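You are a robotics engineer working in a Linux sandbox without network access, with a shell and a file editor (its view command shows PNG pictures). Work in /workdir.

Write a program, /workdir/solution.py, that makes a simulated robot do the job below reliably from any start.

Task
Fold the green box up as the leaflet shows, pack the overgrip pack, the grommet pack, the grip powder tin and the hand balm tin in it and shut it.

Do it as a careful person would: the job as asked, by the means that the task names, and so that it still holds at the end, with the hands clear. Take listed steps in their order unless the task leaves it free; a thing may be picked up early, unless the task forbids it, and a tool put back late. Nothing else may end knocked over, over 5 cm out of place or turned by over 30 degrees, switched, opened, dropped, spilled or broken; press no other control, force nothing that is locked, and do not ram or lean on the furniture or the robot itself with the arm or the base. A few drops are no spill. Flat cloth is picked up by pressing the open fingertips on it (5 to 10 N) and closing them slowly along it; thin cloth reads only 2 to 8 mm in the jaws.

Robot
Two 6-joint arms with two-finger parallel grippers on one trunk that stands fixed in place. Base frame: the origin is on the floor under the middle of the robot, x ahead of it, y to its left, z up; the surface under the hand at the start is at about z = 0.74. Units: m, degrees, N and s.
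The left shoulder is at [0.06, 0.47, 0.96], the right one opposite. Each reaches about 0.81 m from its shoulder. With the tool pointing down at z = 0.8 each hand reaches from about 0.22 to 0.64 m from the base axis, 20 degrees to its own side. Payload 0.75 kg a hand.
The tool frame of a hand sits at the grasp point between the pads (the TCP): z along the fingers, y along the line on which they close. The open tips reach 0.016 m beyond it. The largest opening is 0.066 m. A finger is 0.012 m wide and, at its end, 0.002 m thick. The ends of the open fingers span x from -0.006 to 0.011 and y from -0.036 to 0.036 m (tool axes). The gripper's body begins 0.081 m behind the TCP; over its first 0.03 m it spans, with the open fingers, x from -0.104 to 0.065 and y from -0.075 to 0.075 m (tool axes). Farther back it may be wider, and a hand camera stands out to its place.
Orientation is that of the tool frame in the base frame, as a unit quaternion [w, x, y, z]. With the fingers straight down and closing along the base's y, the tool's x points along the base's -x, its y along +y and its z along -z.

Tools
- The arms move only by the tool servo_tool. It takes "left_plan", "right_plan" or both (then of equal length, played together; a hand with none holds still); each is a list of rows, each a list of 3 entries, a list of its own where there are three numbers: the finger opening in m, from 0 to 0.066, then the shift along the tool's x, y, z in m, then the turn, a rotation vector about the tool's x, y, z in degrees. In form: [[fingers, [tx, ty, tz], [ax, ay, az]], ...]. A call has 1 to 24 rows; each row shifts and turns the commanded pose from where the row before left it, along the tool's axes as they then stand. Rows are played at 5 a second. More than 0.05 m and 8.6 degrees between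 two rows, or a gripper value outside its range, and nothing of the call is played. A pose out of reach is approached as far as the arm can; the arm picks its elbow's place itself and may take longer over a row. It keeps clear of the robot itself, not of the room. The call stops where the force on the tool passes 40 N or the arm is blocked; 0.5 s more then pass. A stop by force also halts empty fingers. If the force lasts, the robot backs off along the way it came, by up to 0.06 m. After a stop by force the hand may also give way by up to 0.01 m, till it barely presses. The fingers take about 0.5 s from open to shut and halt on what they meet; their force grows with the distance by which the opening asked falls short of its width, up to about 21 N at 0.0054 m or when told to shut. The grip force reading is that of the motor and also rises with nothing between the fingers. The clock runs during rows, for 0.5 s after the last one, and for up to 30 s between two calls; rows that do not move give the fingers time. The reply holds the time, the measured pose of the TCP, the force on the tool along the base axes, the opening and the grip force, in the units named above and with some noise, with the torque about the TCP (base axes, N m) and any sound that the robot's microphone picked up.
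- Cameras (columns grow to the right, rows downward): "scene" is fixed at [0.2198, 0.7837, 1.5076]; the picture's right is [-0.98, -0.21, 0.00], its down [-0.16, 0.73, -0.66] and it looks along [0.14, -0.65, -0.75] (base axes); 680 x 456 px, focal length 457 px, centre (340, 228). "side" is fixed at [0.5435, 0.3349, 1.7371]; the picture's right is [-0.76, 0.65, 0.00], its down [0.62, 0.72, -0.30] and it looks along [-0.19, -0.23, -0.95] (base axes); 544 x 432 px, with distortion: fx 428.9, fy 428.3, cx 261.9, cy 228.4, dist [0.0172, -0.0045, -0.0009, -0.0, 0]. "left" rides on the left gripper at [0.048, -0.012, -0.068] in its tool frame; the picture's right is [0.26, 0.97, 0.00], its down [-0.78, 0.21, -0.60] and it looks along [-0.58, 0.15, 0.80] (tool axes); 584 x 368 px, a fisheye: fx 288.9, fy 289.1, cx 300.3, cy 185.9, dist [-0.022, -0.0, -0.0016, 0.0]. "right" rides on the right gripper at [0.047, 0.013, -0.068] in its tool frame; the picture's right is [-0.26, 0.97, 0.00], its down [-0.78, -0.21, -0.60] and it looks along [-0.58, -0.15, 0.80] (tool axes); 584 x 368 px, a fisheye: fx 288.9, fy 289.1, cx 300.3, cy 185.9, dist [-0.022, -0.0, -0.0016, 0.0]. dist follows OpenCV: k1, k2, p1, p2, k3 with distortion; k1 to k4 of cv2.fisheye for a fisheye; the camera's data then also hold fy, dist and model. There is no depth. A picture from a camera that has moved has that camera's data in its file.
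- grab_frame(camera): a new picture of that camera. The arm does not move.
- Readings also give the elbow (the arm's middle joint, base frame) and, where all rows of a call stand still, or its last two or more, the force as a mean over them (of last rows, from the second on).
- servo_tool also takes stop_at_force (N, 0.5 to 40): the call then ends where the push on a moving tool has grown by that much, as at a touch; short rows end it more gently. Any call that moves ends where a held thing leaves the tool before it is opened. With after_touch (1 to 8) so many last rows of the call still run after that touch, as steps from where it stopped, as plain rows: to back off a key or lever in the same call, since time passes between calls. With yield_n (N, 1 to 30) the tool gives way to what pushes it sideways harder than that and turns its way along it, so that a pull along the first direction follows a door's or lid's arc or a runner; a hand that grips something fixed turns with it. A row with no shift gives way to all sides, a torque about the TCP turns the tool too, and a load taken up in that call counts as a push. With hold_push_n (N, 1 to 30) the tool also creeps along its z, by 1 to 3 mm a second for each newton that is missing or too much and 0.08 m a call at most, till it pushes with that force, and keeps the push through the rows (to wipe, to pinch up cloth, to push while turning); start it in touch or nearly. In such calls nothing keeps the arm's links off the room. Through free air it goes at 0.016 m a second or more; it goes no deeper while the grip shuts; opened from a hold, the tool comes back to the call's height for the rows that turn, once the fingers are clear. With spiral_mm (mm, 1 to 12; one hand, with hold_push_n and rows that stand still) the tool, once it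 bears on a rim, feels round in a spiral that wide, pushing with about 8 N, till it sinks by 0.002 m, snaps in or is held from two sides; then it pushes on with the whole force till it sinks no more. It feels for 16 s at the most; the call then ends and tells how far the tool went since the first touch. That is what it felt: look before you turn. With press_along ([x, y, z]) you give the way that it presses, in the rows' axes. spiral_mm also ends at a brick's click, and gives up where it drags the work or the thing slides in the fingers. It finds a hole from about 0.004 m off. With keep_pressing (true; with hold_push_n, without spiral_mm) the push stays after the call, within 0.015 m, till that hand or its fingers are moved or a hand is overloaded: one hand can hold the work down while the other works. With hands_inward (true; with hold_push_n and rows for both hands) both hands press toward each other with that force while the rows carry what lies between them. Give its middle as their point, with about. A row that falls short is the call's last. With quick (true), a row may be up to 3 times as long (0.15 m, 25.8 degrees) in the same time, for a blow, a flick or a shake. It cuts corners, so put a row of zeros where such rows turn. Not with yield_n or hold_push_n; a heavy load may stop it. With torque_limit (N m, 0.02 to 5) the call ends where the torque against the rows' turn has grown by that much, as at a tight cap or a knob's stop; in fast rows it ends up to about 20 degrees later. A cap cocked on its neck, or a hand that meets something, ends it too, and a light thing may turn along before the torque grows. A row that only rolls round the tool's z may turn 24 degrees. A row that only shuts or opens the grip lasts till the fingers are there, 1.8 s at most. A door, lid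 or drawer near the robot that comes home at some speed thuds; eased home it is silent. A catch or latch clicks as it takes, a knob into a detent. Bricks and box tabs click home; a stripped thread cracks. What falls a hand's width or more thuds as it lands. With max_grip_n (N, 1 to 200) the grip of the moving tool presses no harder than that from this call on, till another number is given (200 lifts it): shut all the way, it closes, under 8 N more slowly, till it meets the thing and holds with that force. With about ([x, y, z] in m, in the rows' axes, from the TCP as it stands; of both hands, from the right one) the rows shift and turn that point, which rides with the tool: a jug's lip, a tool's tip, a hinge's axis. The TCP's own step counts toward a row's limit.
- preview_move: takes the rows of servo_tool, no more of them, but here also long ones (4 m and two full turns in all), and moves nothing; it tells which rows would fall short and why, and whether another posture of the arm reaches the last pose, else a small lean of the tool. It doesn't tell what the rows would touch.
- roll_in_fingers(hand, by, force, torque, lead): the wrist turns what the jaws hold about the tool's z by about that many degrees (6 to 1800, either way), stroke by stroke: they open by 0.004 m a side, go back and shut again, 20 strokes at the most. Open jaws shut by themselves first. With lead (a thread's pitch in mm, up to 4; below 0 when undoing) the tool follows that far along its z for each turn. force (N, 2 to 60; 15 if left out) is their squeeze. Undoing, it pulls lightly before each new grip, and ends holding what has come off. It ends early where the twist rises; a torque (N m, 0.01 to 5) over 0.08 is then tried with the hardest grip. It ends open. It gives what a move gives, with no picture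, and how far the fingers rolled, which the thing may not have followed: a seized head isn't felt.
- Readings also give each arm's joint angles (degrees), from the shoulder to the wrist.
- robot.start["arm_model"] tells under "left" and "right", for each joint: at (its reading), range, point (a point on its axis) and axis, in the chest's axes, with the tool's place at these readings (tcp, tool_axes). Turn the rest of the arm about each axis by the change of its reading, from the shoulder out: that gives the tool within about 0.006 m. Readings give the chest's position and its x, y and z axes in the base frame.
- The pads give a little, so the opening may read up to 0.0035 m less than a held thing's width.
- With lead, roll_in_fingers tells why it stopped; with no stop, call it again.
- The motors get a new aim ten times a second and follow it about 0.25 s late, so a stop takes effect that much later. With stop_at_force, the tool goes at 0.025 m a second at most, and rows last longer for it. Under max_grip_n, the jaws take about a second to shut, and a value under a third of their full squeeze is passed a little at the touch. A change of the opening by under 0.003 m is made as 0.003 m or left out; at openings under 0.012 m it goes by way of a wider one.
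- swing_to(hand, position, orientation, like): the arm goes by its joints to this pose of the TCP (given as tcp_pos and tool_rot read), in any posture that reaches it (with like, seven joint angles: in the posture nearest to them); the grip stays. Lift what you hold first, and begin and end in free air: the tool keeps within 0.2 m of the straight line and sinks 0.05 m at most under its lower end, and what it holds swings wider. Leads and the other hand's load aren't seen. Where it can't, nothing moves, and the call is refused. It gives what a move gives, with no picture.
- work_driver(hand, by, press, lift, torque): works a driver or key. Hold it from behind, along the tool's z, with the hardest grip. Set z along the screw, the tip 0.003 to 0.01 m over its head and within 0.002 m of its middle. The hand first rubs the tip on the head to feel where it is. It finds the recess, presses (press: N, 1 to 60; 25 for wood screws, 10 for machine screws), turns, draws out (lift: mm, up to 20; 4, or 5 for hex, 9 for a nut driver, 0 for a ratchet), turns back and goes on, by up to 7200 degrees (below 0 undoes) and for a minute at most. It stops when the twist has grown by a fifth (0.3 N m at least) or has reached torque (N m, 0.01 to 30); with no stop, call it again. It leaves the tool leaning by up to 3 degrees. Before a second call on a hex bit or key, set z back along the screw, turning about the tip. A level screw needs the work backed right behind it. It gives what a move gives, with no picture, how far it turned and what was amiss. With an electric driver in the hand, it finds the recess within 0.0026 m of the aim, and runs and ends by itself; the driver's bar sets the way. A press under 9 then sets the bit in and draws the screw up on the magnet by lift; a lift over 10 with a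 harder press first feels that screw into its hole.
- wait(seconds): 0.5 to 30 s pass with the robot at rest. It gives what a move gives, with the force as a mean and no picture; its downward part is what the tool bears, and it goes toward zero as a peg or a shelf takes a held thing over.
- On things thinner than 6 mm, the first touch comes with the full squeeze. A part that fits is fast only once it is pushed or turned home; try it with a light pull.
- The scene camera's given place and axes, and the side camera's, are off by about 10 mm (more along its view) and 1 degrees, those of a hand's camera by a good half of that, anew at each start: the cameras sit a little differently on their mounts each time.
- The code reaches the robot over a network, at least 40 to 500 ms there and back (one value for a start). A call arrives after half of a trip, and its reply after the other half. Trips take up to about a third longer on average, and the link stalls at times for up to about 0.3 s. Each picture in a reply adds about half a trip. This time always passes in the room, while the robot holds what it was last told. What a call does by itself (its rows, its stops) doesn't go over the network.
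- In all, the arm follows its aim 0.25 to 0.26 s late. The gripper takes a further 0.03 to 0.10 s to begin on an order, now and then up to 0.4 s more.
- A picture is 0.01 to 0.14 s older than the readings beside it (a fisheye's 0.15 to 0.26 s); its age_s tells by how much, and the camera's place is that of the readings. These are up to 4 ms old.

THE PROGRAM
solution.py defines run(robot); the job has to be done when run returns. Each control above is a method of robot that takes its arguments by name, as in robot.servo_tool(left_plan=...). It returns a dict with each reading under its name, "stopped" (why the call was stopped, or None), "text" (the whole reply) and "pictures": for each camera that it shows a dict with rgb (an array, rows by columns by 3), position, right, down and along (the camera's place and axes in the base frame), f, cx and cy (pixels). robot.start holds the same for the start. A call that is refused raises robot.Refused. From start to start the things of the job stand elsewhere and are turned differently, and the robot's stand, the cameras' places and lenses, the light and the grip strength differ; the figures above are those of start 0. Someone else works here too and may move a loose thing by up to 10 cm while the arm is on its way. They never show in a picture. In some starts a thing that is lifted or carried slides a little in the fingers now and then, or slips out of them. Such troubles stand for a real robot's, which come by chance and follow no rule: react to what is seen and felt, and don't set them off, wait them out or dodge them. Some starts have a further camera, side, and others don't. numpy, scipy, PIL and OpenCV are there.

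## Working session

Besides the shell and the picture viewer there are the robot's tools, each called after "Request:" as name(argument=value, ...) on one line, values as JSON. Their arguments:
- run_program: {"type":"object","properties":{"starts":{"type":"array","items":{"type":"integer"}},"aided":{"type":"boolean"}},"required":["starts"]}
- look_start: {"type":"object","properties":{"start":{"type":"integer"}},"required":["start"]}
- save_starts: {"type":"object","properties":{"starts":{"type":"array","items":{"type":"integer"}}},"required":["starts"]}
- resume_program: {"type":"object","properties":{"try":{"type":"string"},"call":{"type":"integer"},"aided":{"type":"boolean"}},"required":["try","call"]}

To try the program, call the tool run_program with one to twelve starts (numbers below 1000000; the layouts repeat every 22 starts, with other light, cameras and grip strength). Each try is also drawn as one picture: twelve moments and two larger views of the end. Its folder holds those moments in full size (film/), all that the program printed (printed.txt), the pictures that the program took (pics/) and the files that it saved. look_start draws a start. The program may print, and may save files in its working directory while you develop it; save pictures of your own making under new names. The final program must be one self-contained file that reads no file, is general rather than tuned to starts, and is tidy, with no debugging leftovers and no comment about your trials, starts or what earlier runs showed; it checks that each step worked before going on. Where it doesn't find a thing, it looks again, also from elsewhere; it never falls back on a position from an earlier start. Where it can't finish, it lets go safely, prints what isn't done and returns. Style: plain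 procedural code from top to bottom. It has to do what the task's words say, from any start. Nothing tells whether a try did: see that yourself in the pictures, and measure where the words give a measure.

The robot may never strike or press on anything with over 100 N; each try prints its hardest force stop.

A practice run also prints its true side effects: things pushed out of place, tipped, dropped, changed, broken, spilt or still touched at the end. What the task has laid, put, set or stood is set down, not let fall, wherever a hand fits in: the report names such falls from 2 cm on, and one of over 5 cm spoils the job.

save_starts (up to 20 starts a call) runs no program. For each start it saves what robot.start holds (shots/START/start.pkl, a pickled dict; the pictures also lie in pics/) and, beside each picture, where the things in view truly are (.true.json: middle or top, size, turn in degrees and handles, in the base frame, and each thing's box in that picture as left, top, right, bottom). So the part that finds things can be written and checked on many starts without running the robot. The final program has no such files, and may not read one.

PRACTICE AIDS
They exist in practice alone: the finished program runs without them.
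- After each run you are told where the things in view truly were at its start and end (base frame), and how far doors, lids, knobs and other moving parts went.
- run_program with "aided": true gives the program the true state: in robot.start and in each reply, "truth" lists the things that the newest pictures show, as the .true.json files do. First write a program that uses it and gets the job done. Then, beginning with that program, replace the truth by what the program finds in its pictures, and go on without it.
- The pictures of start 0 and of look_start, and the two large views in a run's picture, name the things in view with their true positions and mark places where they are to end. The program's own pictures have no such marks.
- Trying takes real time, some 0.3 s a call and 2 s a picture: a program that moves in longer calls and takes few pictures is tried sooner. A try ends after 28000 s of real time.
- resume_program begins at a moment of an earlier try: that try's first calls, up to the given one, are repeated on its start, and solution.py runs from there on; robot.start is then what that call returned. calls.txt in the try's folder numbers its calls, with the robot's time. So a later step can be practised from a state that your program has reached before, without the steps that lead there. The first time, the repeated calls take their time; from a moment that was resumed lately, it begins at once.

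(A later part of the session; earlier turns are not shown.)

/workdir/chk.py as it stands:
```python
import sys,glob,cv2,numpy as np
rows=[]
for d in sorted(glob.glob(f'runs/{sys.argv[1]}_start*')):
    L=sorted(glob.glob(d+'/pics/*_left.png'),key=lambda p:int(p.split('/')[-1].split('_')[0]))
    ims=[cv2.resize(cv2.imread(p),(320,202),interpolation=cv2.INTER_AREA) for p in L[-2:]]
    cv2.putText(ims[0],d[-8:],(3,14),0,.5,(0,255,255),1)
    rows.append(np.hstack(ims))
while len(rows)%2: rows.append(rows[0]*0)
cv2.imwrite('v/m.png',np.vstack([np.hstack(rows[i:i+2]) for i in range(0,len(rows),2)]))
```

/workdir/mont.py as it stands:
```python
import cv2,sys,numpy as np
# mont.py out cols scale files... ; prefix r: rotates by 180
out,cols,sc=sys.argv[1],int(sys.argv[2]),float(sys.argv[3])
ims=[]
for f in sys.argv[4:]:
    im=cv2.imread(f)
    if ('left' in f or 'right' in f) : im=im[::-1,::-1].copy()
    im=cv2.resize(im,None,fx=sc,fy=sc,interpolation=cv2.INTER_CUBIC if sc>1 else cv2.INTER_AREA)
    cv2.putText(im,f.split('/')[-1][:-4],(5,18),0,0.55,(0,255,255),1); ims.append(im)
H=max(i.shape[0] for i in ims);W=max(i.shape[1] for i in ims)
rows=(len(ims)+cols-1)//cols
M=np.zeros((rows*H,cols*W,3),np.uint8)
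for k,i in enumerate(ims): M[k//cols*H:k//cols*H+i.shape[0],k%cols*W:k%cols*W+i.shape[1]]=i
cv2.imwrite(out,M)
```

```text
truly, at the start (base frame, m): green box middle [0.405, 0.143, 0.741], turned 14.0 degrees; overgrip pack middle [0.295, -0.122, 0.758], turned -4.0 degrees; green box inside top [0.405, 0.145, 0.743], turned 14.0 degrees; grommet pack middle [0.375, -0.127, 0.758], turned -4.0 degrees; grip powder tin middle [0.286, -0.226, 0.758], turned -4.0 degrees; hand balm tin middle [0.366, -0.231, 0.758], turned -4.0 degrees; green box left front ear middle [0.322, 0.016, 0.741], turned to -0.0 degrees (shut 90.0, open 0.0); green box left side middle [0.296, 0.115, 0.741], turned to -0.0 degrees (shut 90.0, open 0.0); green box front wall middle [0.431, 0.043, 0.741], turned to -0.0 degrees (shut 90.0, open 0.0); goods board middle [0.329, -0.179, 0.746], turned -4.0 degrees; green box wall top middle [0.439, 0.014, 0.741], turned to -0.0 degrees (shut 90.0, open 0.0); green box inner wall middle [0.446, -0.014, 0.741], turned to -0.0 degrees (shut 90.0, open 0.0); green box left back ear middle [0.27, 0.214, 0.741], turned to 0.0 degrees (shut 90.0, open 0.0); green box back wall middle [0.38, 0.243, 0.741], turned to -0.0 degrees (shut 90.0, open 0.0); green box right front ear middle [0.541, 0.072, 0.741], turned to -0.0 degrees (shut 90.0, open 0.0); green box right side middle [0.515, 0.171, 0.741], turned to -0.0 degrees (shut 90.0, open 0.0)
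truly, at the end (base frame, m): green box middle [0.376, 0.095, 0.741], turned -8.0 degrees; green box inside top [0.376, 0.097, 0.743], turned -8.0 degrees; goods board middle [0.329, -0.18, 0.746], turned -4.0 degrees; green box lid middle [0.377, 0.102, 0.792], turned to 94.5 degrees (shut 90.0, open 0.0); green box wall top middle [0.365, 0.022, 0.795], turned to 78.3 degrees (shut 90.0, open 0.0); green box front wall middle [0.365, 0.019, 0.768], turned to 89.6 degrees (shut 90.0, open 0.0); green box left lid wing middle [0.297, 0.111, 0.771], turned to 95.7 degrees (shut 90.0, open 0.0); green box inner wall middle [0.366, 0.026, 0.77], turned to 100.8 degrees (shut 90.0, open 0.0); green box left side middle [0.291, 0.107, 0.768], turned to 91.4 degrees (shut 90.0, open 0.0); green box lid flap middle [0.366, 0.031, 0.767], turned to 85.3 degrees (shut 90.0, open 0.0); green box back wall middle [0.387, 0.172, 0.768], turned to 87.8 degrees (shut 90.0, open 0.0); green box right side middle [0.461, 0.083, 0.768], turned to 89.7 degrees (shut 90.0, open 0.0); red t-shirt middle [0.667, -0.344, 0.772], its own corners (two of the hem, then the upper outer ends) [[0.746, -0.339, 0.741], [0.674, -0.348, 0.741], [0.618, -0.246, 0.741], [0.722, -0.421, 0.741]], the middle of its top edge [0.583, -0.322, 0.745], 21% lying open; box leaflet middle [0.717, 0.183, 0.873], turned -99.0 degrees
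truly, parts that move: green box left front ear turns from 90 (shut) to 0 (open) degrees: -0 at the start, -22.3 to 147.5 on the way, 89.6 at the end; green box left side turns from 90 (shut) to 0 (open) degrees: -0 at the start, -0 to 146.1 on the way, 91.4 at the end; green box front wall turns from 90 (shut) to 0 (open) degrees: -0 at the start, -1.2 to 90.6 on the way, 89.6 at the end; green box wall top turns from 90 (shut) to 0 (open) degrees: -0 at the start, -0 to 80.3 on the way, 78.3 at the end; green box inner wall turns from 90 (shut) to 0 (open) degrees: -0 at the start, -0 to 124.5 on the way, 100.8 at the end; green box left back ear turns from 90 (shut) to 0 (open) degrees: 0 at the start, -22.5 to 149.9 on the way, 89.5 at the end; green box back wall turns from 90 (shut) to 0 (open) degrees: -0 at the start, -1 to 90.4 on the way, 87.8 at the end; green box right front ear turns from 90 (shut) to 0 (open) degrees: -0 at the start, -19.1 to 146.3 on the way, 89.6 at the end

start 219: the program ran to its end; ended at 1547 s after 787 calls; force stops 0; side effects: none; picture: runs/074_start219/film.png
truly, at the start (base frame, m): green box middle [0.317, 0.144, 0.741], turned -12.0 degrees; overgrip pack middle [0.441, -0.254, 0.758], turned -167.0 degrees; green box inside top [0.317, 0.146, 0.743], turned -12.0 degrees; grommet pack middle [0.364, -0.272, 0.758], turned -167.0 degrees; grip powder tin middle [0.419, -0.151, 0.758], turned -167.0 degrees; hand balm tin middle [0.341, -0.17, 0.758], turned -167.0 degrees; goods board middle [0.392, -0.209, 0.746], turned -167.0 degrees; green box front wall middle [0.295, 0.043, 0.741], turned to -0.0 degrees (shut 90.0, open 0.0); green box wall top middle [0.288, 0.014, 0.741], turned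 to -0.0 degrees (shut 90.0, open 0.0); green box left front ear middle [0.184, 0.069, 0.741], turned to -0.0 degrees (shut 90.0, open 0.0); green box left side middle [0.206, 0.169, 0.741], turned to -0.0 degrees (shut 90.0, open 0.0); green box inner wall middle [0.282, -0.014, 0.741], turned to -0.0 degrees (shut 90.0, open 0.0); red t-shirt middle [0.667, -0.394, 0.772], its own corners (two of the hem, then the upper outer ends) [[0.746, -0.39, 0.741], [0.674, -0.398, 0.741], [0.618, -0.296, 0.741], [0.722, -0.471, 0.741]], the middle of its top edge [0.583, -0.372, 0.745], 21% lying open; green box right front ear middle [0.405, 0.02, 0.741], turned to -0.0 degrees (shut 90.0, open 0.0); green box right side middle [0.427, 0.12, 0.741], turned to -0.0 degrees (shut 90.0, open 0.0); green box back wall middle [0.339, 0.245, 0.741], turned to -0.0 degrees (shut 90.0, open 0.0)
truly, at the end (base frame, m): green box middle [0.37, 0.107, 0.741], turned -9.0 degrees; green box inside top [0.37, 0.109, 0.743], turned -9.0 degrees; goods board middle [0.392, -0.209, 0.746], turned -167.0 degrees; green box lid middle [0.371, 0.113, 0.791], turned to 92.9 degrees (shut 90.0, open 0.0); green box wall top middle [0.358, 0.035, 0.795], turned to 79.6 degrees (shut 90.0, open 0.0); green box left lid wing middle [0.291, 0.123, 0.771], turned to 94.8 degrees (shut 90.0, open 0.0); green box left side middle [0.285, 0.121, 0.768], turned to 91.1 degrees (shut 90.0, open 0.0); green box front wall middle [0.357, 0.032, 0.768], turned to 89.6 degrees (shut 90.0, open 0.0); green box inner wall middle [0.359, 0.039, 0.77], turned to 99.5 degrees (shut 90.0, open 0.0); green box lid flap middle [0.359, 0.042, 0.766], turned to 87.3 degrees (shut 90.0, open 0.0); green box back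 wall middle [0.382, 0.183, 0.768], turned to 89.8 degrees (shut 90.0, open 0.0); green box right lid wing middle [0.449, 0.097, 0.771], turned to 95.0 degrees (shut 90.0, open 0.0); green box right side middle [0.455, 0.093, 0.768], turned to 89.5 degrees (shut 90.0, open 0.0); box leaflet middle [0.67, 0.209, 0.873], turned -98.0 degrees; red t-shirt middle [0.667, -0.394, 0.772], its own corners (two of the hem, then the upper outer ends) [[0.746, -0.39, 0.741], [0.674, -0.398, 0.741], [0.618, -0.296, 0.741], [0.722, -0.471, 0.741]], the middle of its top edge [0.583, -0.372, 0.745], 21% lying open
truly, parts that move: green box front wall turns from 90 (shut) to 0 (open) degrees: -0 at the start, -0.1 to 91.3 on the way, 89.6 at the end; green box wall top turns from 90 (shut) to 0 (open) degrees: -0 at the start, -0.3 to 81.9 on the way, 79.6 at the end; green box left front ear turns from 90 (shut) to 0 (open) degrees: -0 at the start, -23 to 148.2 on the way, 89.6 at the end; green box left side turns from 90 (shut) to 0 (open) degrees: -0 at the start, -0 to 146.6 on the way, 91.1 at the end; green box inner wall turns from 90 (shut) to 0 (open) degrees: -0 at the start, -0 to 122.5 on the way, 99.5 at the end; green box right front ear turns from 90 (shut) to 0 (open) degrees: -0 at the start, -21.2 to 145.3 on the way, 89.6 at the end; green box right side turns from 90 (shut) to 0 (open) degrees: -0 at the start, -0 to 145.8 on the way, 89.5 at the end; green box back wall turns from 90 (shut) to 0 (open) degrees: -0 at the start, -1.2 to 90.4 on the way, 89.8 at the end

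start 220: the program ran to its end; ended at 2068 s after 1000 calls; force stops 3, the hardest at 51 N; side effects: none; picture: runs/074_start220/film.png
truly, at the start (base frame, m): green box middle [0.35, 0.233, 0.741], turned -27.0 degrees; overgrip pack middle [0.346, -0.09, 0.758], turned -2.0 degrees; green box inside top [0.35, 0.234, 0.743], turned -27.0 degrees; grommet pack middle [0.426, -0.092, 0.758], turned -2.0 degrees; grip powder tin middle [0.342, -0.195, 0.758], turned -2.0 degrees; hand balm tin middle [0.422, -0.197, 0.758], turned -2.0 degrees; goods board middle [0.383, -0.146, 0.746], turned -2.0 degrees; green box right side middle [0.451, 0.182, 0.741], turned to -0.0 degrees (shut 90.0, open 0.0); green box front wall middle [0.303, 0.141, 0.741], turned to -0.0 degrees (shut 90.0, open 0.0); green box right front ear middle [0.404, 0.09, 0.741], turned to -0.0 degrees (shut 90.0, open 0.0); green box wall top middle [0.289, 0.114, 0.741], turned to -0.0 degrees (shut 90.0, open 0.0); green box inner wall middle [0.276, 0.088, 0.741], turned to -0.0 degrees (shut 90.0, open 0.0); green box back wall middle [0.396, 0.325, 0.741], turned to -0.0 degrees (shut 90.0, open 0.0); green box right back ear middle [0.497, 0.273, 0.741], turned to 0.0 degrees (shut 90.0, open 0.0); green box left side middle [0.249, 0.284, 0.741], turned to -0.0 degrees (shut 90.0, open 0.0); box leaflet middle [0.64, 0.123, 0.873], turned -102.0 degrees
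truly, at the end (base frame, m): green box middle [0.371, 0.094, 0.741], turned -8.0 degrees; green box inside top [0.371, 0.095, 0.743], turned -8.0 degrees; goods board middle [0.383, -0.146, 0.746], turned -2.0 degrees; green box wall top middle [0.361, 0.021, 0.795], turned to 79.0 degrees (shut 90.0, open 0.0); green box lid middle [0.372, 0.101, 0.791], turned to 94.9 degrees (shut 90.0, open 0.0); green box front wall middle [0.361, 0.017, 0.768], turned to 89.6 degrees (shut 90.0, open 0.0); green box inner wall middle [0.362, 0.024, 0.77], turned to 100.1 degrees (shut 90.0, open 0.0); green box left lid wing middle [0.292, 0.109, 0.771], turned to 93.8 degrees (shut 90.0, open 0.0); green box lid flap middle [0.362, 0.029, 0.766], turned to 84.9 degrees (shut 90.0, open 0.0); green box left side middle [0.286, 0.105, 0.768], turned to 91.4 degrees (shut 90.0, open 0.0); green box back wall middle [0.381, 0.171, 0.768], turned to 87.8 degrees (shut 90.0, open 0.0); green box right side middle [0.457, 0.082, 0.768], turned to 89.7 degrees (shut 90.0, open 0.0); red t-shirt middle [0.617, -0.344, 0.772], its own corners (two of the hem, then the upper outer ends) [[0.696, -0.34, 0.741], [0.624, -0.348, 0.741], [0.568, -0.246, 0.741], [0.672, -0.421, 0.741]], the middle of its top edge [0.533, -0.322, 0.745], 21% lying open; box leaflet middle [0.652, 0.086, 0.873], turned -105.0 degrees
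truly, parts that move: green box right side turns from 90 (shut) to 0 (open) degrees: -0 at the start, -0 to 144.6 on the way, 89.7 at the end; green box front wall turns from 90 (shut) to 0 (open) degrees: -0 at the start, -0.3 to 93.5 on the way, 89.6 at the end; green box right front ear turns from 90 (shut) to 0 (open) degrees: -0 at the start, -18.1 to 145.8 on the way, 89.6 at the end; green box wall top turns from 90 (shut) to 0 (open) degrees: -0 at the start, -0.3 to 81.2 on the way, 79 at the end; green box inner wall turns from 90 (shut) to 0 (open) degrees: -0 at the start, -0 to 124.2 on the way, 100.1 at the end; green box back wall turns from 90 (shut) to 0 (open) degrees: -0 at the start, -0.5 to 90.5 on the way, 87.8 at the end; green box right back ear turns from 90 (shut) to 0 (open) degrees: 0 at the start, -18.4 to 147.7 on the way, 89.5 at the end; green box left side turns from 90 (shut) to 0 (open) degrees: -0 at the start, -0 to 134.9 on the way, 91.4 at the end

start 221: the program ran to its end; ended at 1684 s after 885 calls; force stops 1, the hardest at 40 N; side effects: none; picture: runs/074_start221/film.png
truly, at the start (base frame, m): green box middle [0.375, 0.03, 0.741], turned 4.0 degrees; overgrip pack middle [0.418, -0.375, 0.758], turned 148.0 degrees; green box inside top [0.374, 0.032, 0.743], turned 4.0 degrees; grommet pack middle [0.35, -0.332, 0.758], turned 148.0 degrees; grip powder tin middle [0.475, -0.287, 0.758], turned 148.0 degrees; hand balm tin middle [0.407, -0.244, 0.758], turned 148.0 degrees; green box left side middle [0.262, 0.022, 0.741], turned to -0.0 degrees (shut 90.0, open 0.0); green box left front ear middle [0.269, -0.08, 0.741], turned to -0.0 degrees (shut 90.0, open 0.0); green box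 front wall middle [0.382, -0.073, 0.741], turned to -0.0 degrees (shut 90.0, open 0.0); green box wall top middle [0.384, -0.103, 0.741], turned to -0.0 degrees (shut 90.0, open 0.0); green box left back ear middle [0.255, 0.125, 0.741], turned to 0.0 degrees (shut 90.0, open 0.0); goods board middle [0.415, -0.308, 0.746], turned 148.0 degrees; green box inner wall middle [0.386, -0.132, 0.741], turned to -0.0 degrees (shut 90.0, open 0.0); green box back wall middle [0.367, 0.133, 0.741], turned to -0.0 degrees (shut 90.0, open 0.0); green box right side middle [0.487, 0.038, 0.741], turned to -0.0 degrees (shut 90.0, open 0.0); green box right front ear middle [0.494, -0.064, 0.741], turned to -0.0 degrees (shut 90.0, open 0.0)
truly, at the end (base frame, m): green box middle [0.367, 0.102, 0.741], turned -7.0 degrees; green box inside top [0.368, 0.104, 0.743], turned -7.0 degrees; goods board middle [0.415, -0.308, 0.746], turned 148.0 degrees; green box lid middle [0.368, 0.109, 0.791], turned to 94.8 degrees (shut 90.0, open 0.0); green box wall top middle [0.359, 0.029, 0.795], turned to 82.8 degrees (shut 90.0, open 0.0); green box front wall middle [0.359, 0.026, 0.768], turned to 89.5 degrees (shut 90.0, open 0.0); green box left lid wing middle [0.289, 0.116, 0.771], turned to 96.1 degrees (shut 90.0, open 0.0); green box left side middle [0.282, 0.112, 0.768], turned to 91.4 degrees (shut 90.0, open 0.0); green box inner wall middle [0.359, 0.033, 0.769], turned to 96.4 degrees (shut 90.0, open 0.0); green box lid flap middle [0.36, 0.037, 0.766], turned to 85.0 degrees (shut 90.0, open 0.0); green box back wall middle [0.376, 0.179, 0.768], turned to 87.8 degrees (shut 90.0, open 0.0); green box right lid wing middle [0.448, 0.098, 0.771], turned to 93.8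 degrees (shut 90.0, open 0.0); green box right side middle [0.453, 0.092, 0.768], turned to 89.7 degrees (shut 90.0, open 0.0); box leaflet middle [0.674, 0.179, 0.873], turned -93.0 degrees
truly, parts that move: green box left side turns from 90 (shut) to 0 (open) degrees: -0 at the start, -0 to 145.6 on the way, 91.4 at the end; green box left front ear turns from 90 (shut) to 0 (open) degrees: -0 at the start, -20.7 to 145.3 on the way, 89.6 at the end; green box front wall turns from 90 (shut) to 0 (open) degrees: -0 at the start, -2 to 91 on the way, 89.5 at the end; green box wall top turns from 90 (shut) to 0 (open) degrees: -0 at the start, -0 to 96.1 on the way, 82.8 at the end; green box left back ear turns from 90 (shut) to 0 (open) degrees: 0 at the start, -20.9 to 148.9 on the way, 89.5 at the end; green box inner wall turns from 90 (shut) to 0 (open) degrees: -0 at the start, -0 to 105 on the way, 96.4 at the end; green box back wall turns from 90 (shut) to 0 (open) degrees: -0 at the start, -0.7 to 90.4 on the way, 87.8 at the end; green box right side turns from 90 (shut) to 0 (open) degrees: -0 at the start, -0 to 143.8 on the way, 89.7 at the end

start 222: the program ran to its end; ended at 1780 s after 869 calls; force stops 2, the hardest at 48 N; side effects: none; picture: runs/074_start222/film.png
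truly, at the start (base frame, m): green box middle [0.409, 0.314, 0.741], turned 8.0 degrees; overgrip pack middle [0.39, -0.138, 0.758], turned 153.0 degrees; green box inside top [0.409, 0.316, 0.743], turned 8.0 degrees; grommet pack middle [0.318, -0.102, 0.758], turned 153.0 degrees; grip powder tin middle [0.439, -0.045, 0.758], turned 153.0 degrees; hand balm tin middle [0.367, -0.009, 0.758], turned 153.0 degrees; goods board middle [0.38, -0.072, 0.746], turned 153.0 degrees; green box back wall middle [0.394, 0.416, 0.741], turned to -0.0 degrees (shut 90.0, open 0.0); green box right back ear middle [0.506, 0.432, 0.741], turned to 0.0 degrees (shut 90.0, open 0.0); green box right side middle [0.521, 0.331, 0.741], turned to -0.0 degrees (shut 90.0, open 0.0); green box inner wall middle [0.433, 0.153, 0.741], turned to -0.0 degrees (shut 90.0, open 0.0); green box lid middle [0.38, 0.513, 0.741], turned to 0.0 degrees (shut 90.0, open 0.0); green box left back ear middle [0.282, 0.399, 0.741], turned to 0.0 degrees (shut 90.0, open 0.0); green box left side middle [0.297, 0.298, 0.741], turned to -0.0 degrees (shut 90.0, open 0.0); green box front wall middle [0.424, 0.212, 0.741], turned to -0.0 degrees (shut 90.0, open 0.0); green box right lid wing middle [0.48, 0.532, 0.741], turned to 0.0 degrees (shut 90.0, open 0.0)
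truly, at the end (base frame, m): green box middle [0.368, 0.141, 0.741], turned -6.0 degrees; green box inside top [0.368, 0.142, 0.743], turned -6.0 degrees; goods board middle [0.38, -0.078, 0.746], turned 154.0 degrees; green box lid middle [0.368, 0.146, 0.791], turned to 92.9 degrees (shut 90.0, open 0.0); green box wall top middle [0.36, 0.068, 0.795], turned to 85.5 degrees (shut 90.0, open 0.0); green box left lid wing middle [0.288, 0.152, 0.771], turned to 94.8 degrees (shut 90.0, open 0.0); green box left side middle [0.282, 0.15, 0.768], turned to 91.4 degrees (shut 90.0, open 0.0); green box inner wall middle [0.361, 0.071, 0.769], turned to 93.7 degrees (shut 90.0, open 0.0); green box lid flap middle [0.361, 0.075, 0.766], turned to 87.2 degrees (shut 90.0, open 0.0); green box front wall middle [0.36, 0.064, 0.768], turned to 89.5 degrees (shut 90.0, open 0.0); green box back wall middle [0.376, 0.217, 0.768], turned to 89.7 degrees (shut 90.0, open 0.0); green box right side middle [0.454, 0.132, 0.768], turned to 89.5 degrees (shut 90.0, open 0.0); red t-shirt middle [0.717, -0.244, 0.772], its own corners (two of the hem, then the upper outer ends) [[0.796, -0.24, 0.741], [0.724, -0.248, 0.741], [0.668, -0.146, 0.741], [0.772, -0.321, 0.741]], the middle of its top edge [0.633, -0.222, 0.745], 21% lying open; box leaflet middle [0.711, 0.247, 0.873], turned -103.0 degrees
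truly, parts that move: green box back wall turns from 90 (shut) to 0 (open) degrees: -0 at the start, -0.3 to 90.5 on the way, 89.7 at the end; green box right back ear turns from 90 (shut) to 0 (open) degrees: 0 at the start, -17.5 to 147.9 on the way, 89.6 at the end; green box right side turns from 90 (shut) to 0 (open) degrees: -0 at the start, -0 to 144.2 on the way, 89.5 at the end; green box inner wall turns from 90 (shut) to 0 (open) degrees: -0 at the start, -0 to 107.6 on the way, 93.7 at the end; green box lid turns from 90 (shut) to 0 (open) degrees: 0 at the start, -0.5 to 92.9 on the way, 92.9 at the end; green box left back ear turns from 90 (shut) to 0 (open) degrees: 0 at the start, -23.4 to 149 on the way, 89.6 at the end; green box left side turns from 90 (shut) to 0 (open) degrees: -0 at the start, -0 to 146.4 on the way, 91.4 at the end; green box front wall turns from 90 (shut) to 0 (open) degrees: -0 at the start, -1.6 to 91.1 on the way, 89.5 at the end

start 223: the program ran to its end; ended at 1786 s after 795 calls; force stops 0; side effects: none; picture: runs/074_start223/film.png
truly, at the start (base frame, m): green box middle [0.34, 0.171, 0.741], turned -3.0 degrees; overgrip pack middle [0.483, -0.219, 0.758], turned -129.0 degrees; green box inside top [0.34, 0.172, 0.743], turned -3.0 degrees; grommet pack middle [0.432, -0.281, 0.758], turned -129.0 degrees; grip powder tin middle [0.404, -0.151, 0.758], turned -129.0 degrees; hand balm tin middle [0.353, -0.213, 0.758], turned -129.0 degrees; green box front wall middle [0.334, 0.068, 0.741], turned to -0.0 degrees (shut 90.0, open 0.0); green box wall top middle [0.333, 0.038, 0.741], turned to -0.0 degrees (shut 90.0, open 0.0); green box inner wall middle [0.331, 0.008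, 0.741], turned to -0.0 degrees (shut 90.0, open 0.0); green box right front ear middle [0.447, 0.062, 0.741], turned to -0.0 degrees (shut 90.0, open 0.0); green box left front ear middle [0.221, 0.075, 0.741], turned to -0.0 degrees (shut 90.0, open 0.0); green box right side middle [0.453, 0.164, 0.741], turned to -0.0 degrees (shut 90.0, open 0.0); green box left side middle [0.227, 0.177, 0.741], turned to -0.0 degrees (shut 90.0, open 0.0); goods board middle [0.417, -0.214, 0.746], turned -129.0 degrees; green box back wall middle [0.346, 0.274, 0.741], turned to -0.0 degrees (shut 90.0, open 0.0); red t-shirt middle [0.667, -0.394, 0.772], its own corners (two of the hem, then the upper outer ends) [[0.746, -0.39, 0.741], [0.674, -0.398, 0.741], [0.618, -0.296, 0.741], [0.722, -0.471, 0.741]], the middle of its top edge [0.583, -0.372, 0.745], 21% lying open
truly, at the end (base frame, m): green box middle [0.361, 0.1, 0.741], turned -6.0 degrees; green box inside top [0.361, 0.102, 0.743], turned -6.0 degrees; goods board middle [0.417, -0.214, 0.746], turned -129.0 degrees; green box wall top middle [0.353, 0.027, 0.795], turned to 89.9 degrees (shut 90.0, open 0.0); green box lid middle [0.362, 0.107, 0.791], turned to 94.8 degrees (shut 90.0, open 0.0); green box front wall middle [0.353, 0.024, 0.768], turned to 89.5 degrees (shut 90.0, open 0.0); green box left lid wing middle [0.282, 0.113, 0.771], turned to 95.9 degrees (shut 90.0, open 0.0); green box inner wall middle [0.354, 0.031, 0.768], turned to 89.4 degrees (shut 90.0, open 0.0); green box left side middle [0.276, 0.109, 0.768], turned to 91.4 degrees (shut 90.0, open 0.0); green box lid flap middle [0.354, 0.035, 0.766], turned to 84.9 degrees (shut 90.0, open 0.0); green box back wall middle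 [0.369, 0.177, 0.768], turned to 87.8 degrees (shut 90.0, open 0.0); green box right side middle [0.447, 0.091, 0.768], turned to 89.7 degrees (shut 90.0, open 0.0); box leaflet middle [0.661, 0.228, 0.873], turned -88.0 degrees; red t-shirt middle [0.667, -0.394, 0.772], its own corners (two of the hem, then the upper outer ends) [[0.746, -0.39, 0.741], [0.674, -0.398, 0.741], [0.618, -0.296, 0.741], [0.722, -0.471, 0.741]], the middle of its top edge [0.583, -0.372, 0.745], 21% lying open
truly, parts that move: green box front wall turns from 90 (shut) to 0 (open) degrees: -0 at the start, -0.1 to 90.7 on the way, 89.5 at the end; green box wall top turns from 90 (shut) to 0 (open) degrees: -0 at the start, -0 to 97.8 on the way, 89.9 at the end; green box inner wall turns from 90 (shut) to 0 (open) degrees: -0 at the start, -1.2 to 109.2 on the way, 89.4 at the end; green box right front ear turns from 90 (shut) to 0 (open) degrees: -0 at the start, -23.7 to 145.4 on the way, 89.6 at the end; green box left front ear turns from 90 (shut) to 0 (open) degrees: -0 at the start, -23.5 to 145.6 on the way, 89.6 at the end; green box right side turns from 90 (shut) to 0 (open) degrees: -0 at the start, -0 to 146.7 on the way, 89.7 at the end; green box left side turns from 90 (shut) to 0 (open) degrees: -0 at the start, -0 to 146.5 on the way, 91.4 at the end; green box back wall turns from 90 (shut) to 0 (open) degrees: -0 at the start, -0.2 to 90.4 on the way, 87.8 at the end
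```

```bash
cd /workdir && for d in runs/074_*; do echo "$d: $(wc -c < $d/printed.txt) $(grep -v '^$' $d/printed.txt | head -c 200)"; done; python chk.py 074; ls runs/074_start220 runs/074_start220/film; grep -n -i "stop" runs/074_start220/calls.txt | cut -c1-250 | head; head -c 900 runs/074_start220/calls.txt
```

```text
runs/074_start212: 0 
runs/074_start213: 0 
runs/074_start214: 0 
runs/074_start215: 0 
runs/074_start216: 0 
runs/074_start217: 0 
runs/074_start218: 0 
runs/074_start219: 0 
runs/074_start220: 0 
runs/074_start221: 0 
runs/074_start222: 0 
runs/074_start223: 0 
runs/074_start220:
calls.txt
film
film.png
pics
printed.txt
solution.py

runs/074_start220/film:
00_0s.png
01_336s.png
02_566s.png
03_905s.png
04_1280s.png
05_1486s.png
06_1579s.png
07_1669s.png
08_1781s.png
09_1901s.png
10_1949s.png
11_2068s.png
1 8.8 s servo_tool
2 12.7 s servo_tool
3 12.8 s grab_frame
4 14.1 s wait
5 14.2 s grab_frame
6 17.4 s servo_tool
7 17.6 s grab_frame
8 18.8 s wait
9 18.9 s grab_frame
10 23.5 s servo_tool
11 23.6 s grab_frame
12 24.9 s wait
13 25.0 s grab_frame
14 27.7 s servo_tool
15 27.9 s grab_frame
16 29.1 s wait
17 29.2 s grab_frame
18 32.6 s servo_tool
19 32.7 s grab_frame
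20 34.0 s wait
21 34.1 s grab_frame
22 36.4 s servo_tool
23 41.5 s servo_tool
24 41.7 s grab_frame
25 42.9 s wait
26 43.0 s grab_frame
27 45.9 s servo_tool
28 46.1 s grab_frame
29 47.3 s wait
30 47.5 s grab_frame
31 52.0 s servo_tool
32 52.1 s grab_frame
33 53.4 s wait
34 53.5 s grab_frame
35 56.2 s servo_tool
36 56.4 s grab_frame
37 57.6 s wait
38 57.7 s grab_frame
39 61.1 s servo_tool
40 61.2 s grab_frame
41 62.4 s wait
42 62.6 s grab_frame
43 66.1 s servo_tool
44 66.3 s grab_frame
45 66.5 s grab_frame
46 67.7 s wait
47 67.9 s 
```

View /workdir/v/m.png

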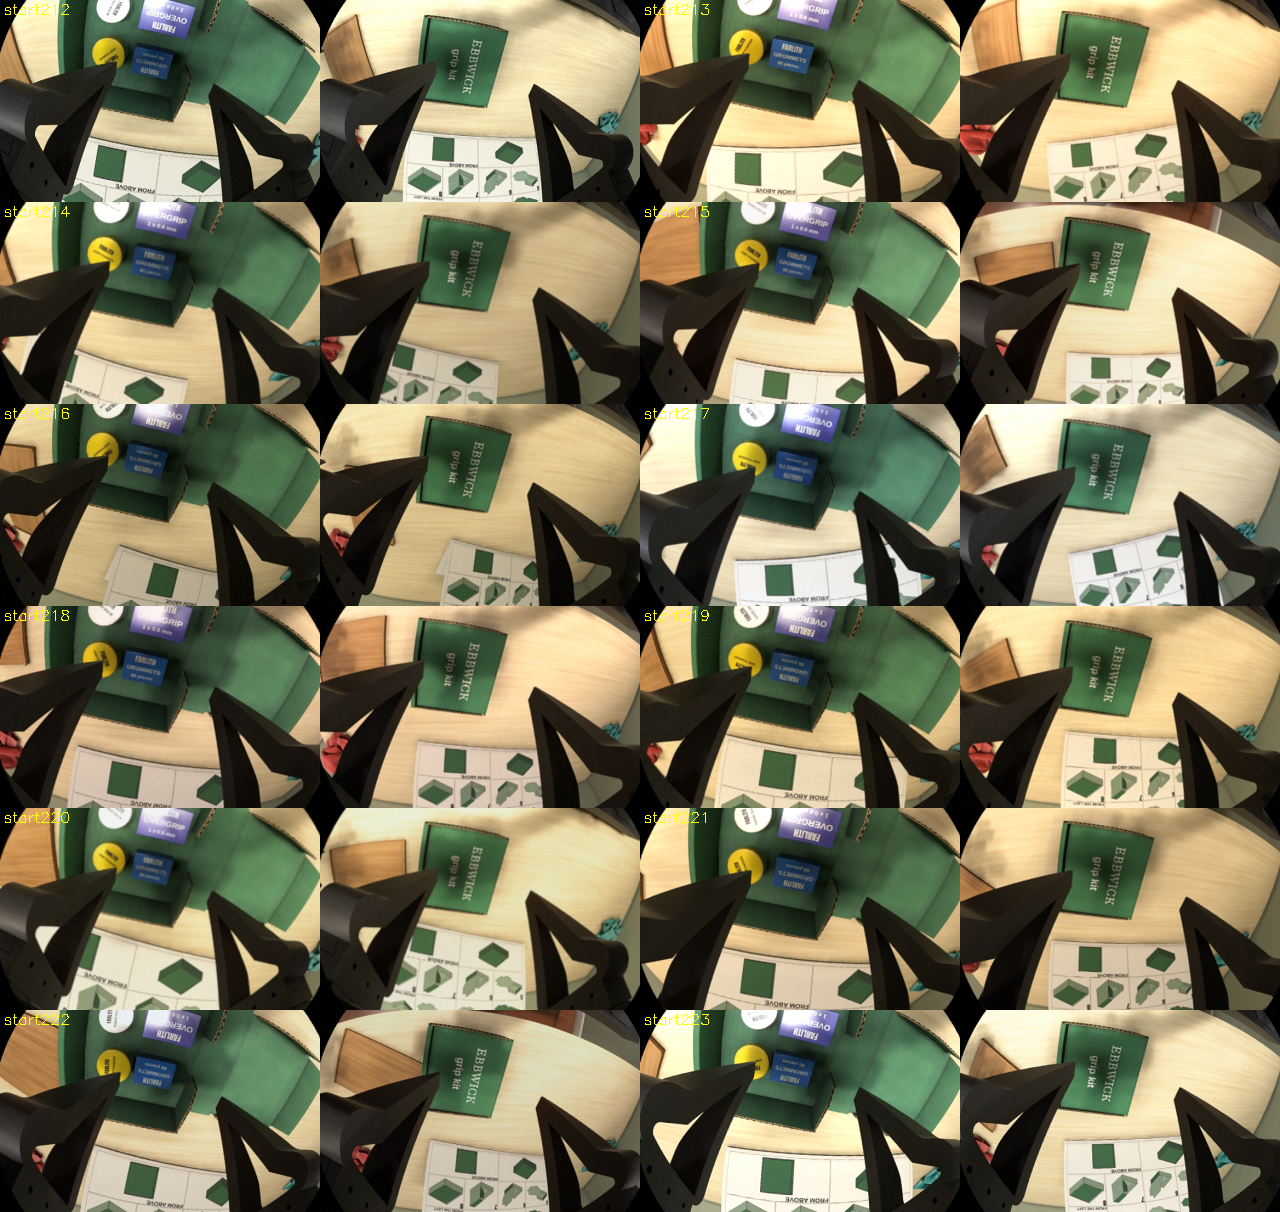

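```bash
cd /workdir && ls runs/074_start220/pics/*_scene.png | wc -l; python - <<'E'
import glob,cv2,numpy as np
for kind in ('side','scene'):
    L=sorted(glob.glob(f'runs/074_start220/pics/*_{kind}.png'),key=lambda p:int(p.split('/')[-1].split('_')[0]))
    print(kind,[int(p.split('/')[-1].split('_')[0]) for p in L])
E
python mont.py v/m.png 4 0.5 runs/074_start220/film/*.png
```

```text
89
side [0, 49, 68, 74, 89, 102, 115, 129, 144, 155, 168, 181, 194, 210, 222, 232, 245, 260, 270, 284, 298, 312, 326, 340, 354, 364, 377, 387, 400, 412, 424, 435, 446, 457, 467, 479, 491, 501, 511, 521, 551, 561, 566, 576, 586, 597, 602, 643, 654, 665, 676, 688, 701, 712, 723, 734, 746, 759, 770, 781, 793, 798, 810, 815, 820, 825, 837, 843, 861, 878, 888, 906, 923, 933, 951, 961, 979, 989, 1033]
scene [0, 4, 8, 13, 17, 21, 27, 31, 36, 40, 44, 48, 67, 73, 88, 101, 114, 128, 143, 154, 167, 180, 193, 209, 221, 231, 244, 259, 269, 283, 297, 311, 325, 339, 353, 363, 376, 386, 399, 411, 423, 434, 445, 456, 466, 478, 490, 500, 510, 520, 550, 560, 565, 575, 585, 596, 601, 642, 653, 664, 675, 687, 700, 711, 722, 733, 745, 758, 769, 780, 792, 797, 809, 814, 819, 824, 836, 842, 860, 877, 887, 905, 922, 932, 950, 960, 978, 988, 1032]
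```

View /workdir/v/m.png

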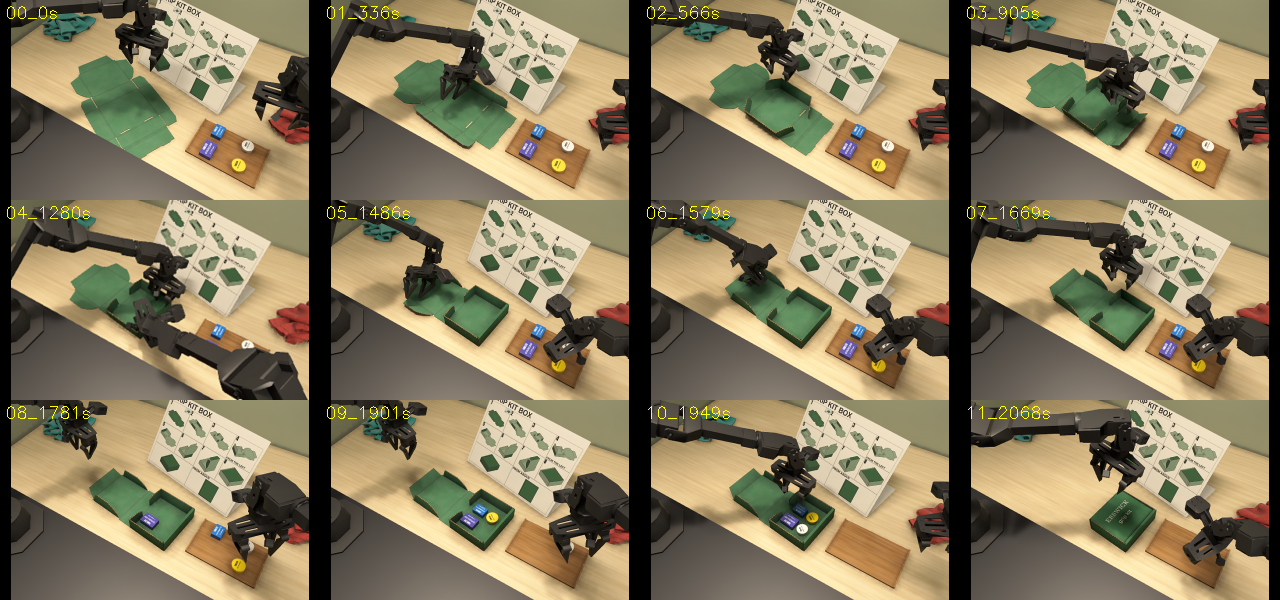

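```bash
cd /workdir && python - <<'E'
import glob,cv2,numpy as np
L=sorted(glob.glob('runs/074_start220/pics/*_scene.png'),key=lambda p:int(p.split('/')[-1].split('_')[0]))
pick=[L[i] for i in (0,11,13,14,20,30,40,48,49,50,51,56)]
ims=[]
for p in pick:
    im=cv2.imread(p); cv2.putText(im,p.split('/')[-1],(5,25),0,.8,(0,255,255),2); ims.append(cv2.resize(im,(425,285),interpolation=cv2.INTER_AREA))
cv2.imwrite('v/m.png',np.vstack([np.hstack(ims[i:i+3]) for i in range(0,12,3)]))
E
```

```text
(no output)
```

View /workdir/v/m.png

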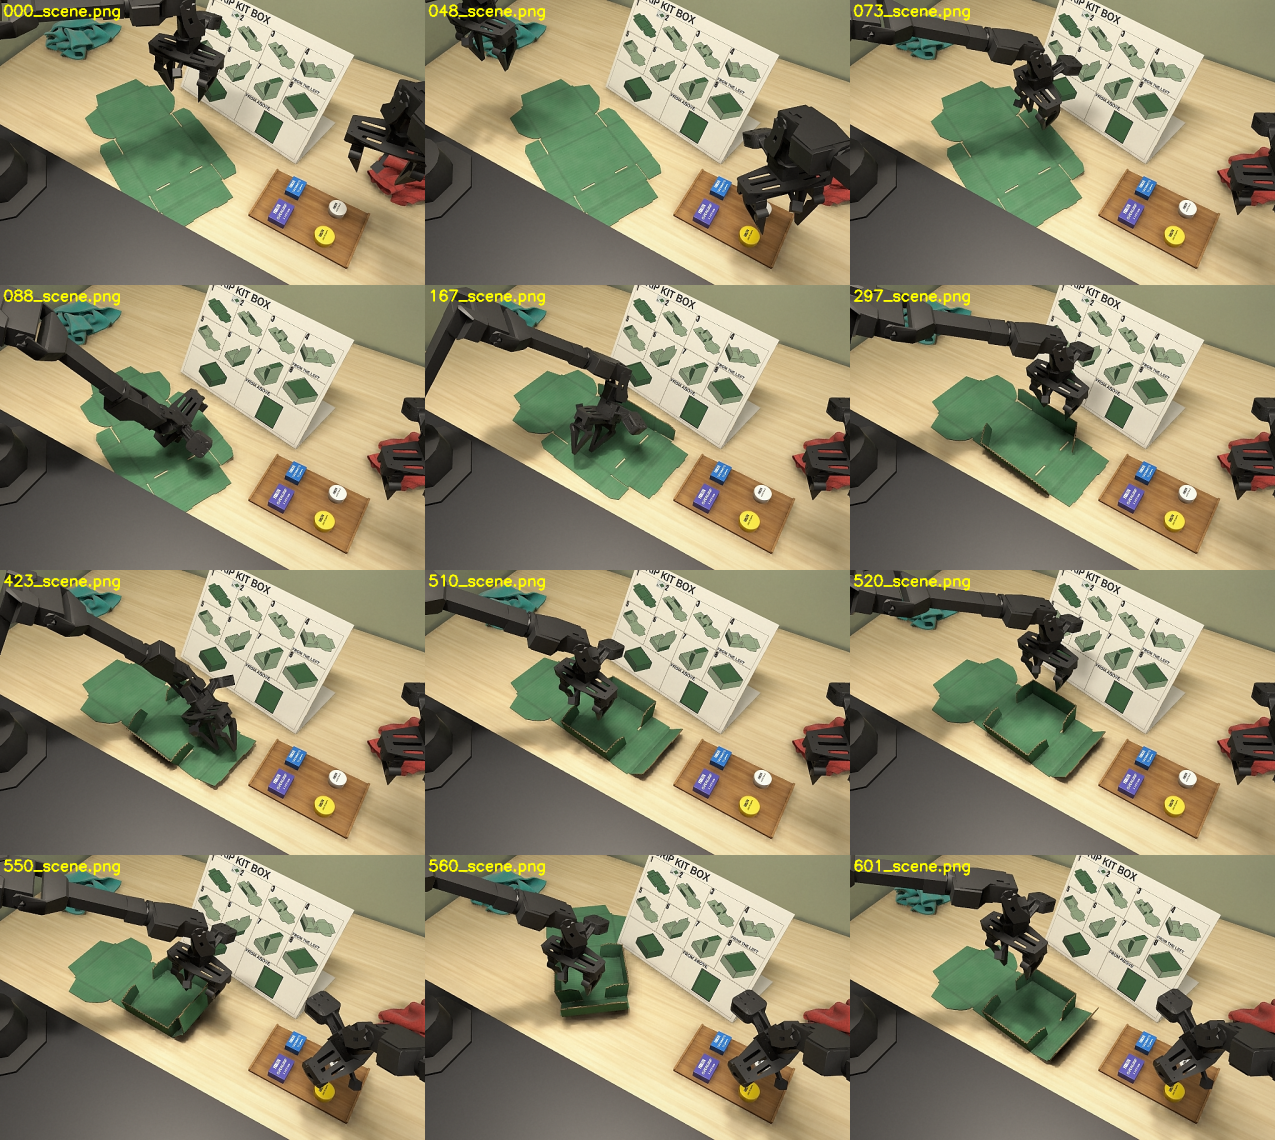

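```bash
cd /workdir && ls runs/074_start220/pics | grep -E '^5[2-9]|^60' | grep png | tr '\n' ' '; sed -n '500,560p' runs/074_start220/calls.txt | awk '{printf "%s:%s:%s ", $1,$2,substr($4,1,5)}'; P=runs/074_start220/pics; python mont.py v/m.png 3 0.75 $P/521_side.png $P/551_side.png $P/561_side.png $P/523_left.png $P/553_left.png $P/563_left.png
```

```text
520_scene.png 521_side.png 523_left.png 550_scene.png 551_side.png 553_left.png 560_scene.png 561_side.png 563_left.png 565_scene.png 566_side.png 568_left.png 575_scene.png 576_side.png 578_left.png 585_scene.png 586_side.png 588_left.png 596_scene.png 597_side.png 599_left.png 601_scene.png 602_side.png 604_left.png 500:1007.6:servo 501:1009.5:servo 502:1013.7:servo 503:1015.4:servo 504:1017.5:servo 505:1019.0:servo 506:1020.7:servo 507:1023.1:servo 508:1024.0:swing 509:1025.5:servo 510:1027.1:servo 511:1029.4:servo 512:1030.3:swing 513:1034.5:servo 514:1036.4:servo 515:1036.6:grab_ 516:1036.8:grab_ 517:1038.0:wait 518:1038.2:grab_ 519:1059.4:servo 520:1061.0:servo 521:1062.9:servo 522:1067.1:servo 523:1069.2:servo 524:1073.0:servo 525:1073.2:grab_ 526:1073.4:grab_ 527:1074.6:wait 528:1074.8:grab_ 529:1088.9:servo 530:1089.1:grab_ 531:1089.3:grab_ 532:1090.5:wait 533:1090.6:grab_ 534:1125.8:servo 535:1127.4:servo 536:1129.3:servo 537:1133.0:servo 538:1135.0:servo 539:1138.9:servo 540:1139.1:grab_ 541:1139.3:grab_ 542:1140.5:wait 543:1140.7:grab_ 544:1157.9:servo 545:1159.6:servo 546:1161.5:servo 547:1165.2:servo 548:1167.2:servo 549:1171.1:servo 550:1171.3:grab_ 551:1171.5:grab_ 552:1172.7:wait 553:1172.8:grab_ 554:1191.4:servo 555:1192.6:servo 556:1194.3:servo 557:1200.0:servo 558:1201.0:servo 559:1202.9:servo 560:1206.8:servo 
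```

View /workdir/v/m.png

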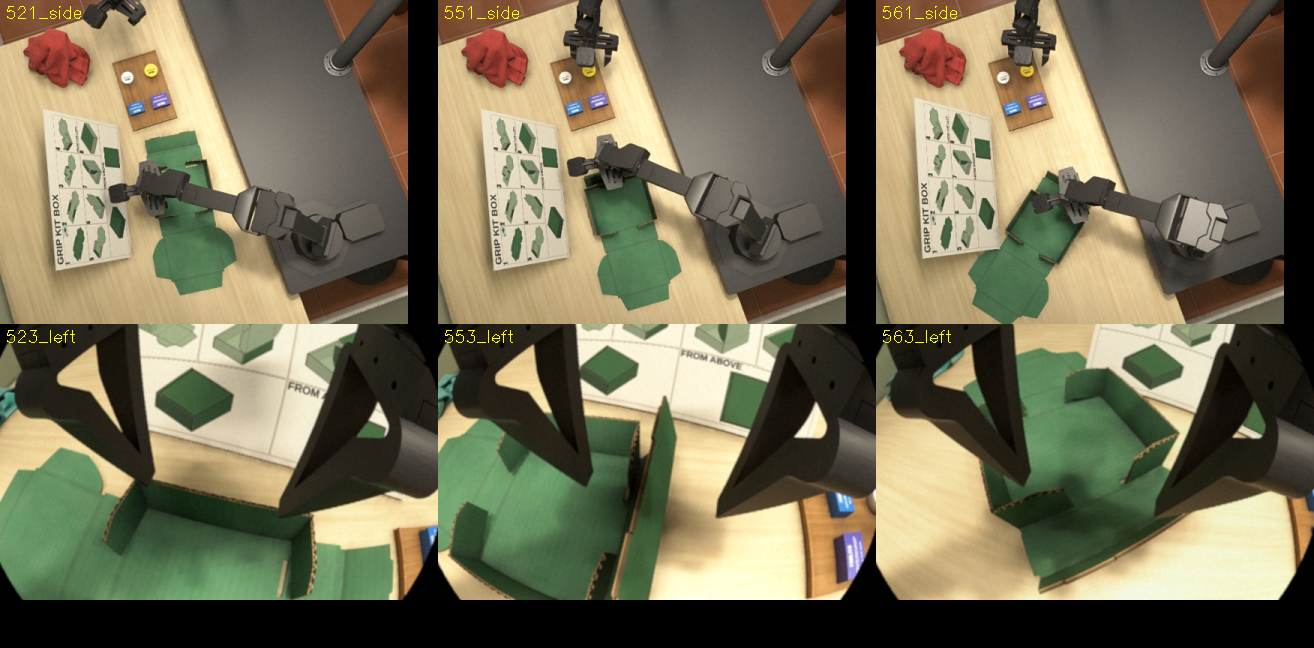

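```bash
cd /workdir && ./mk && echo ok
```

```text
ok
```

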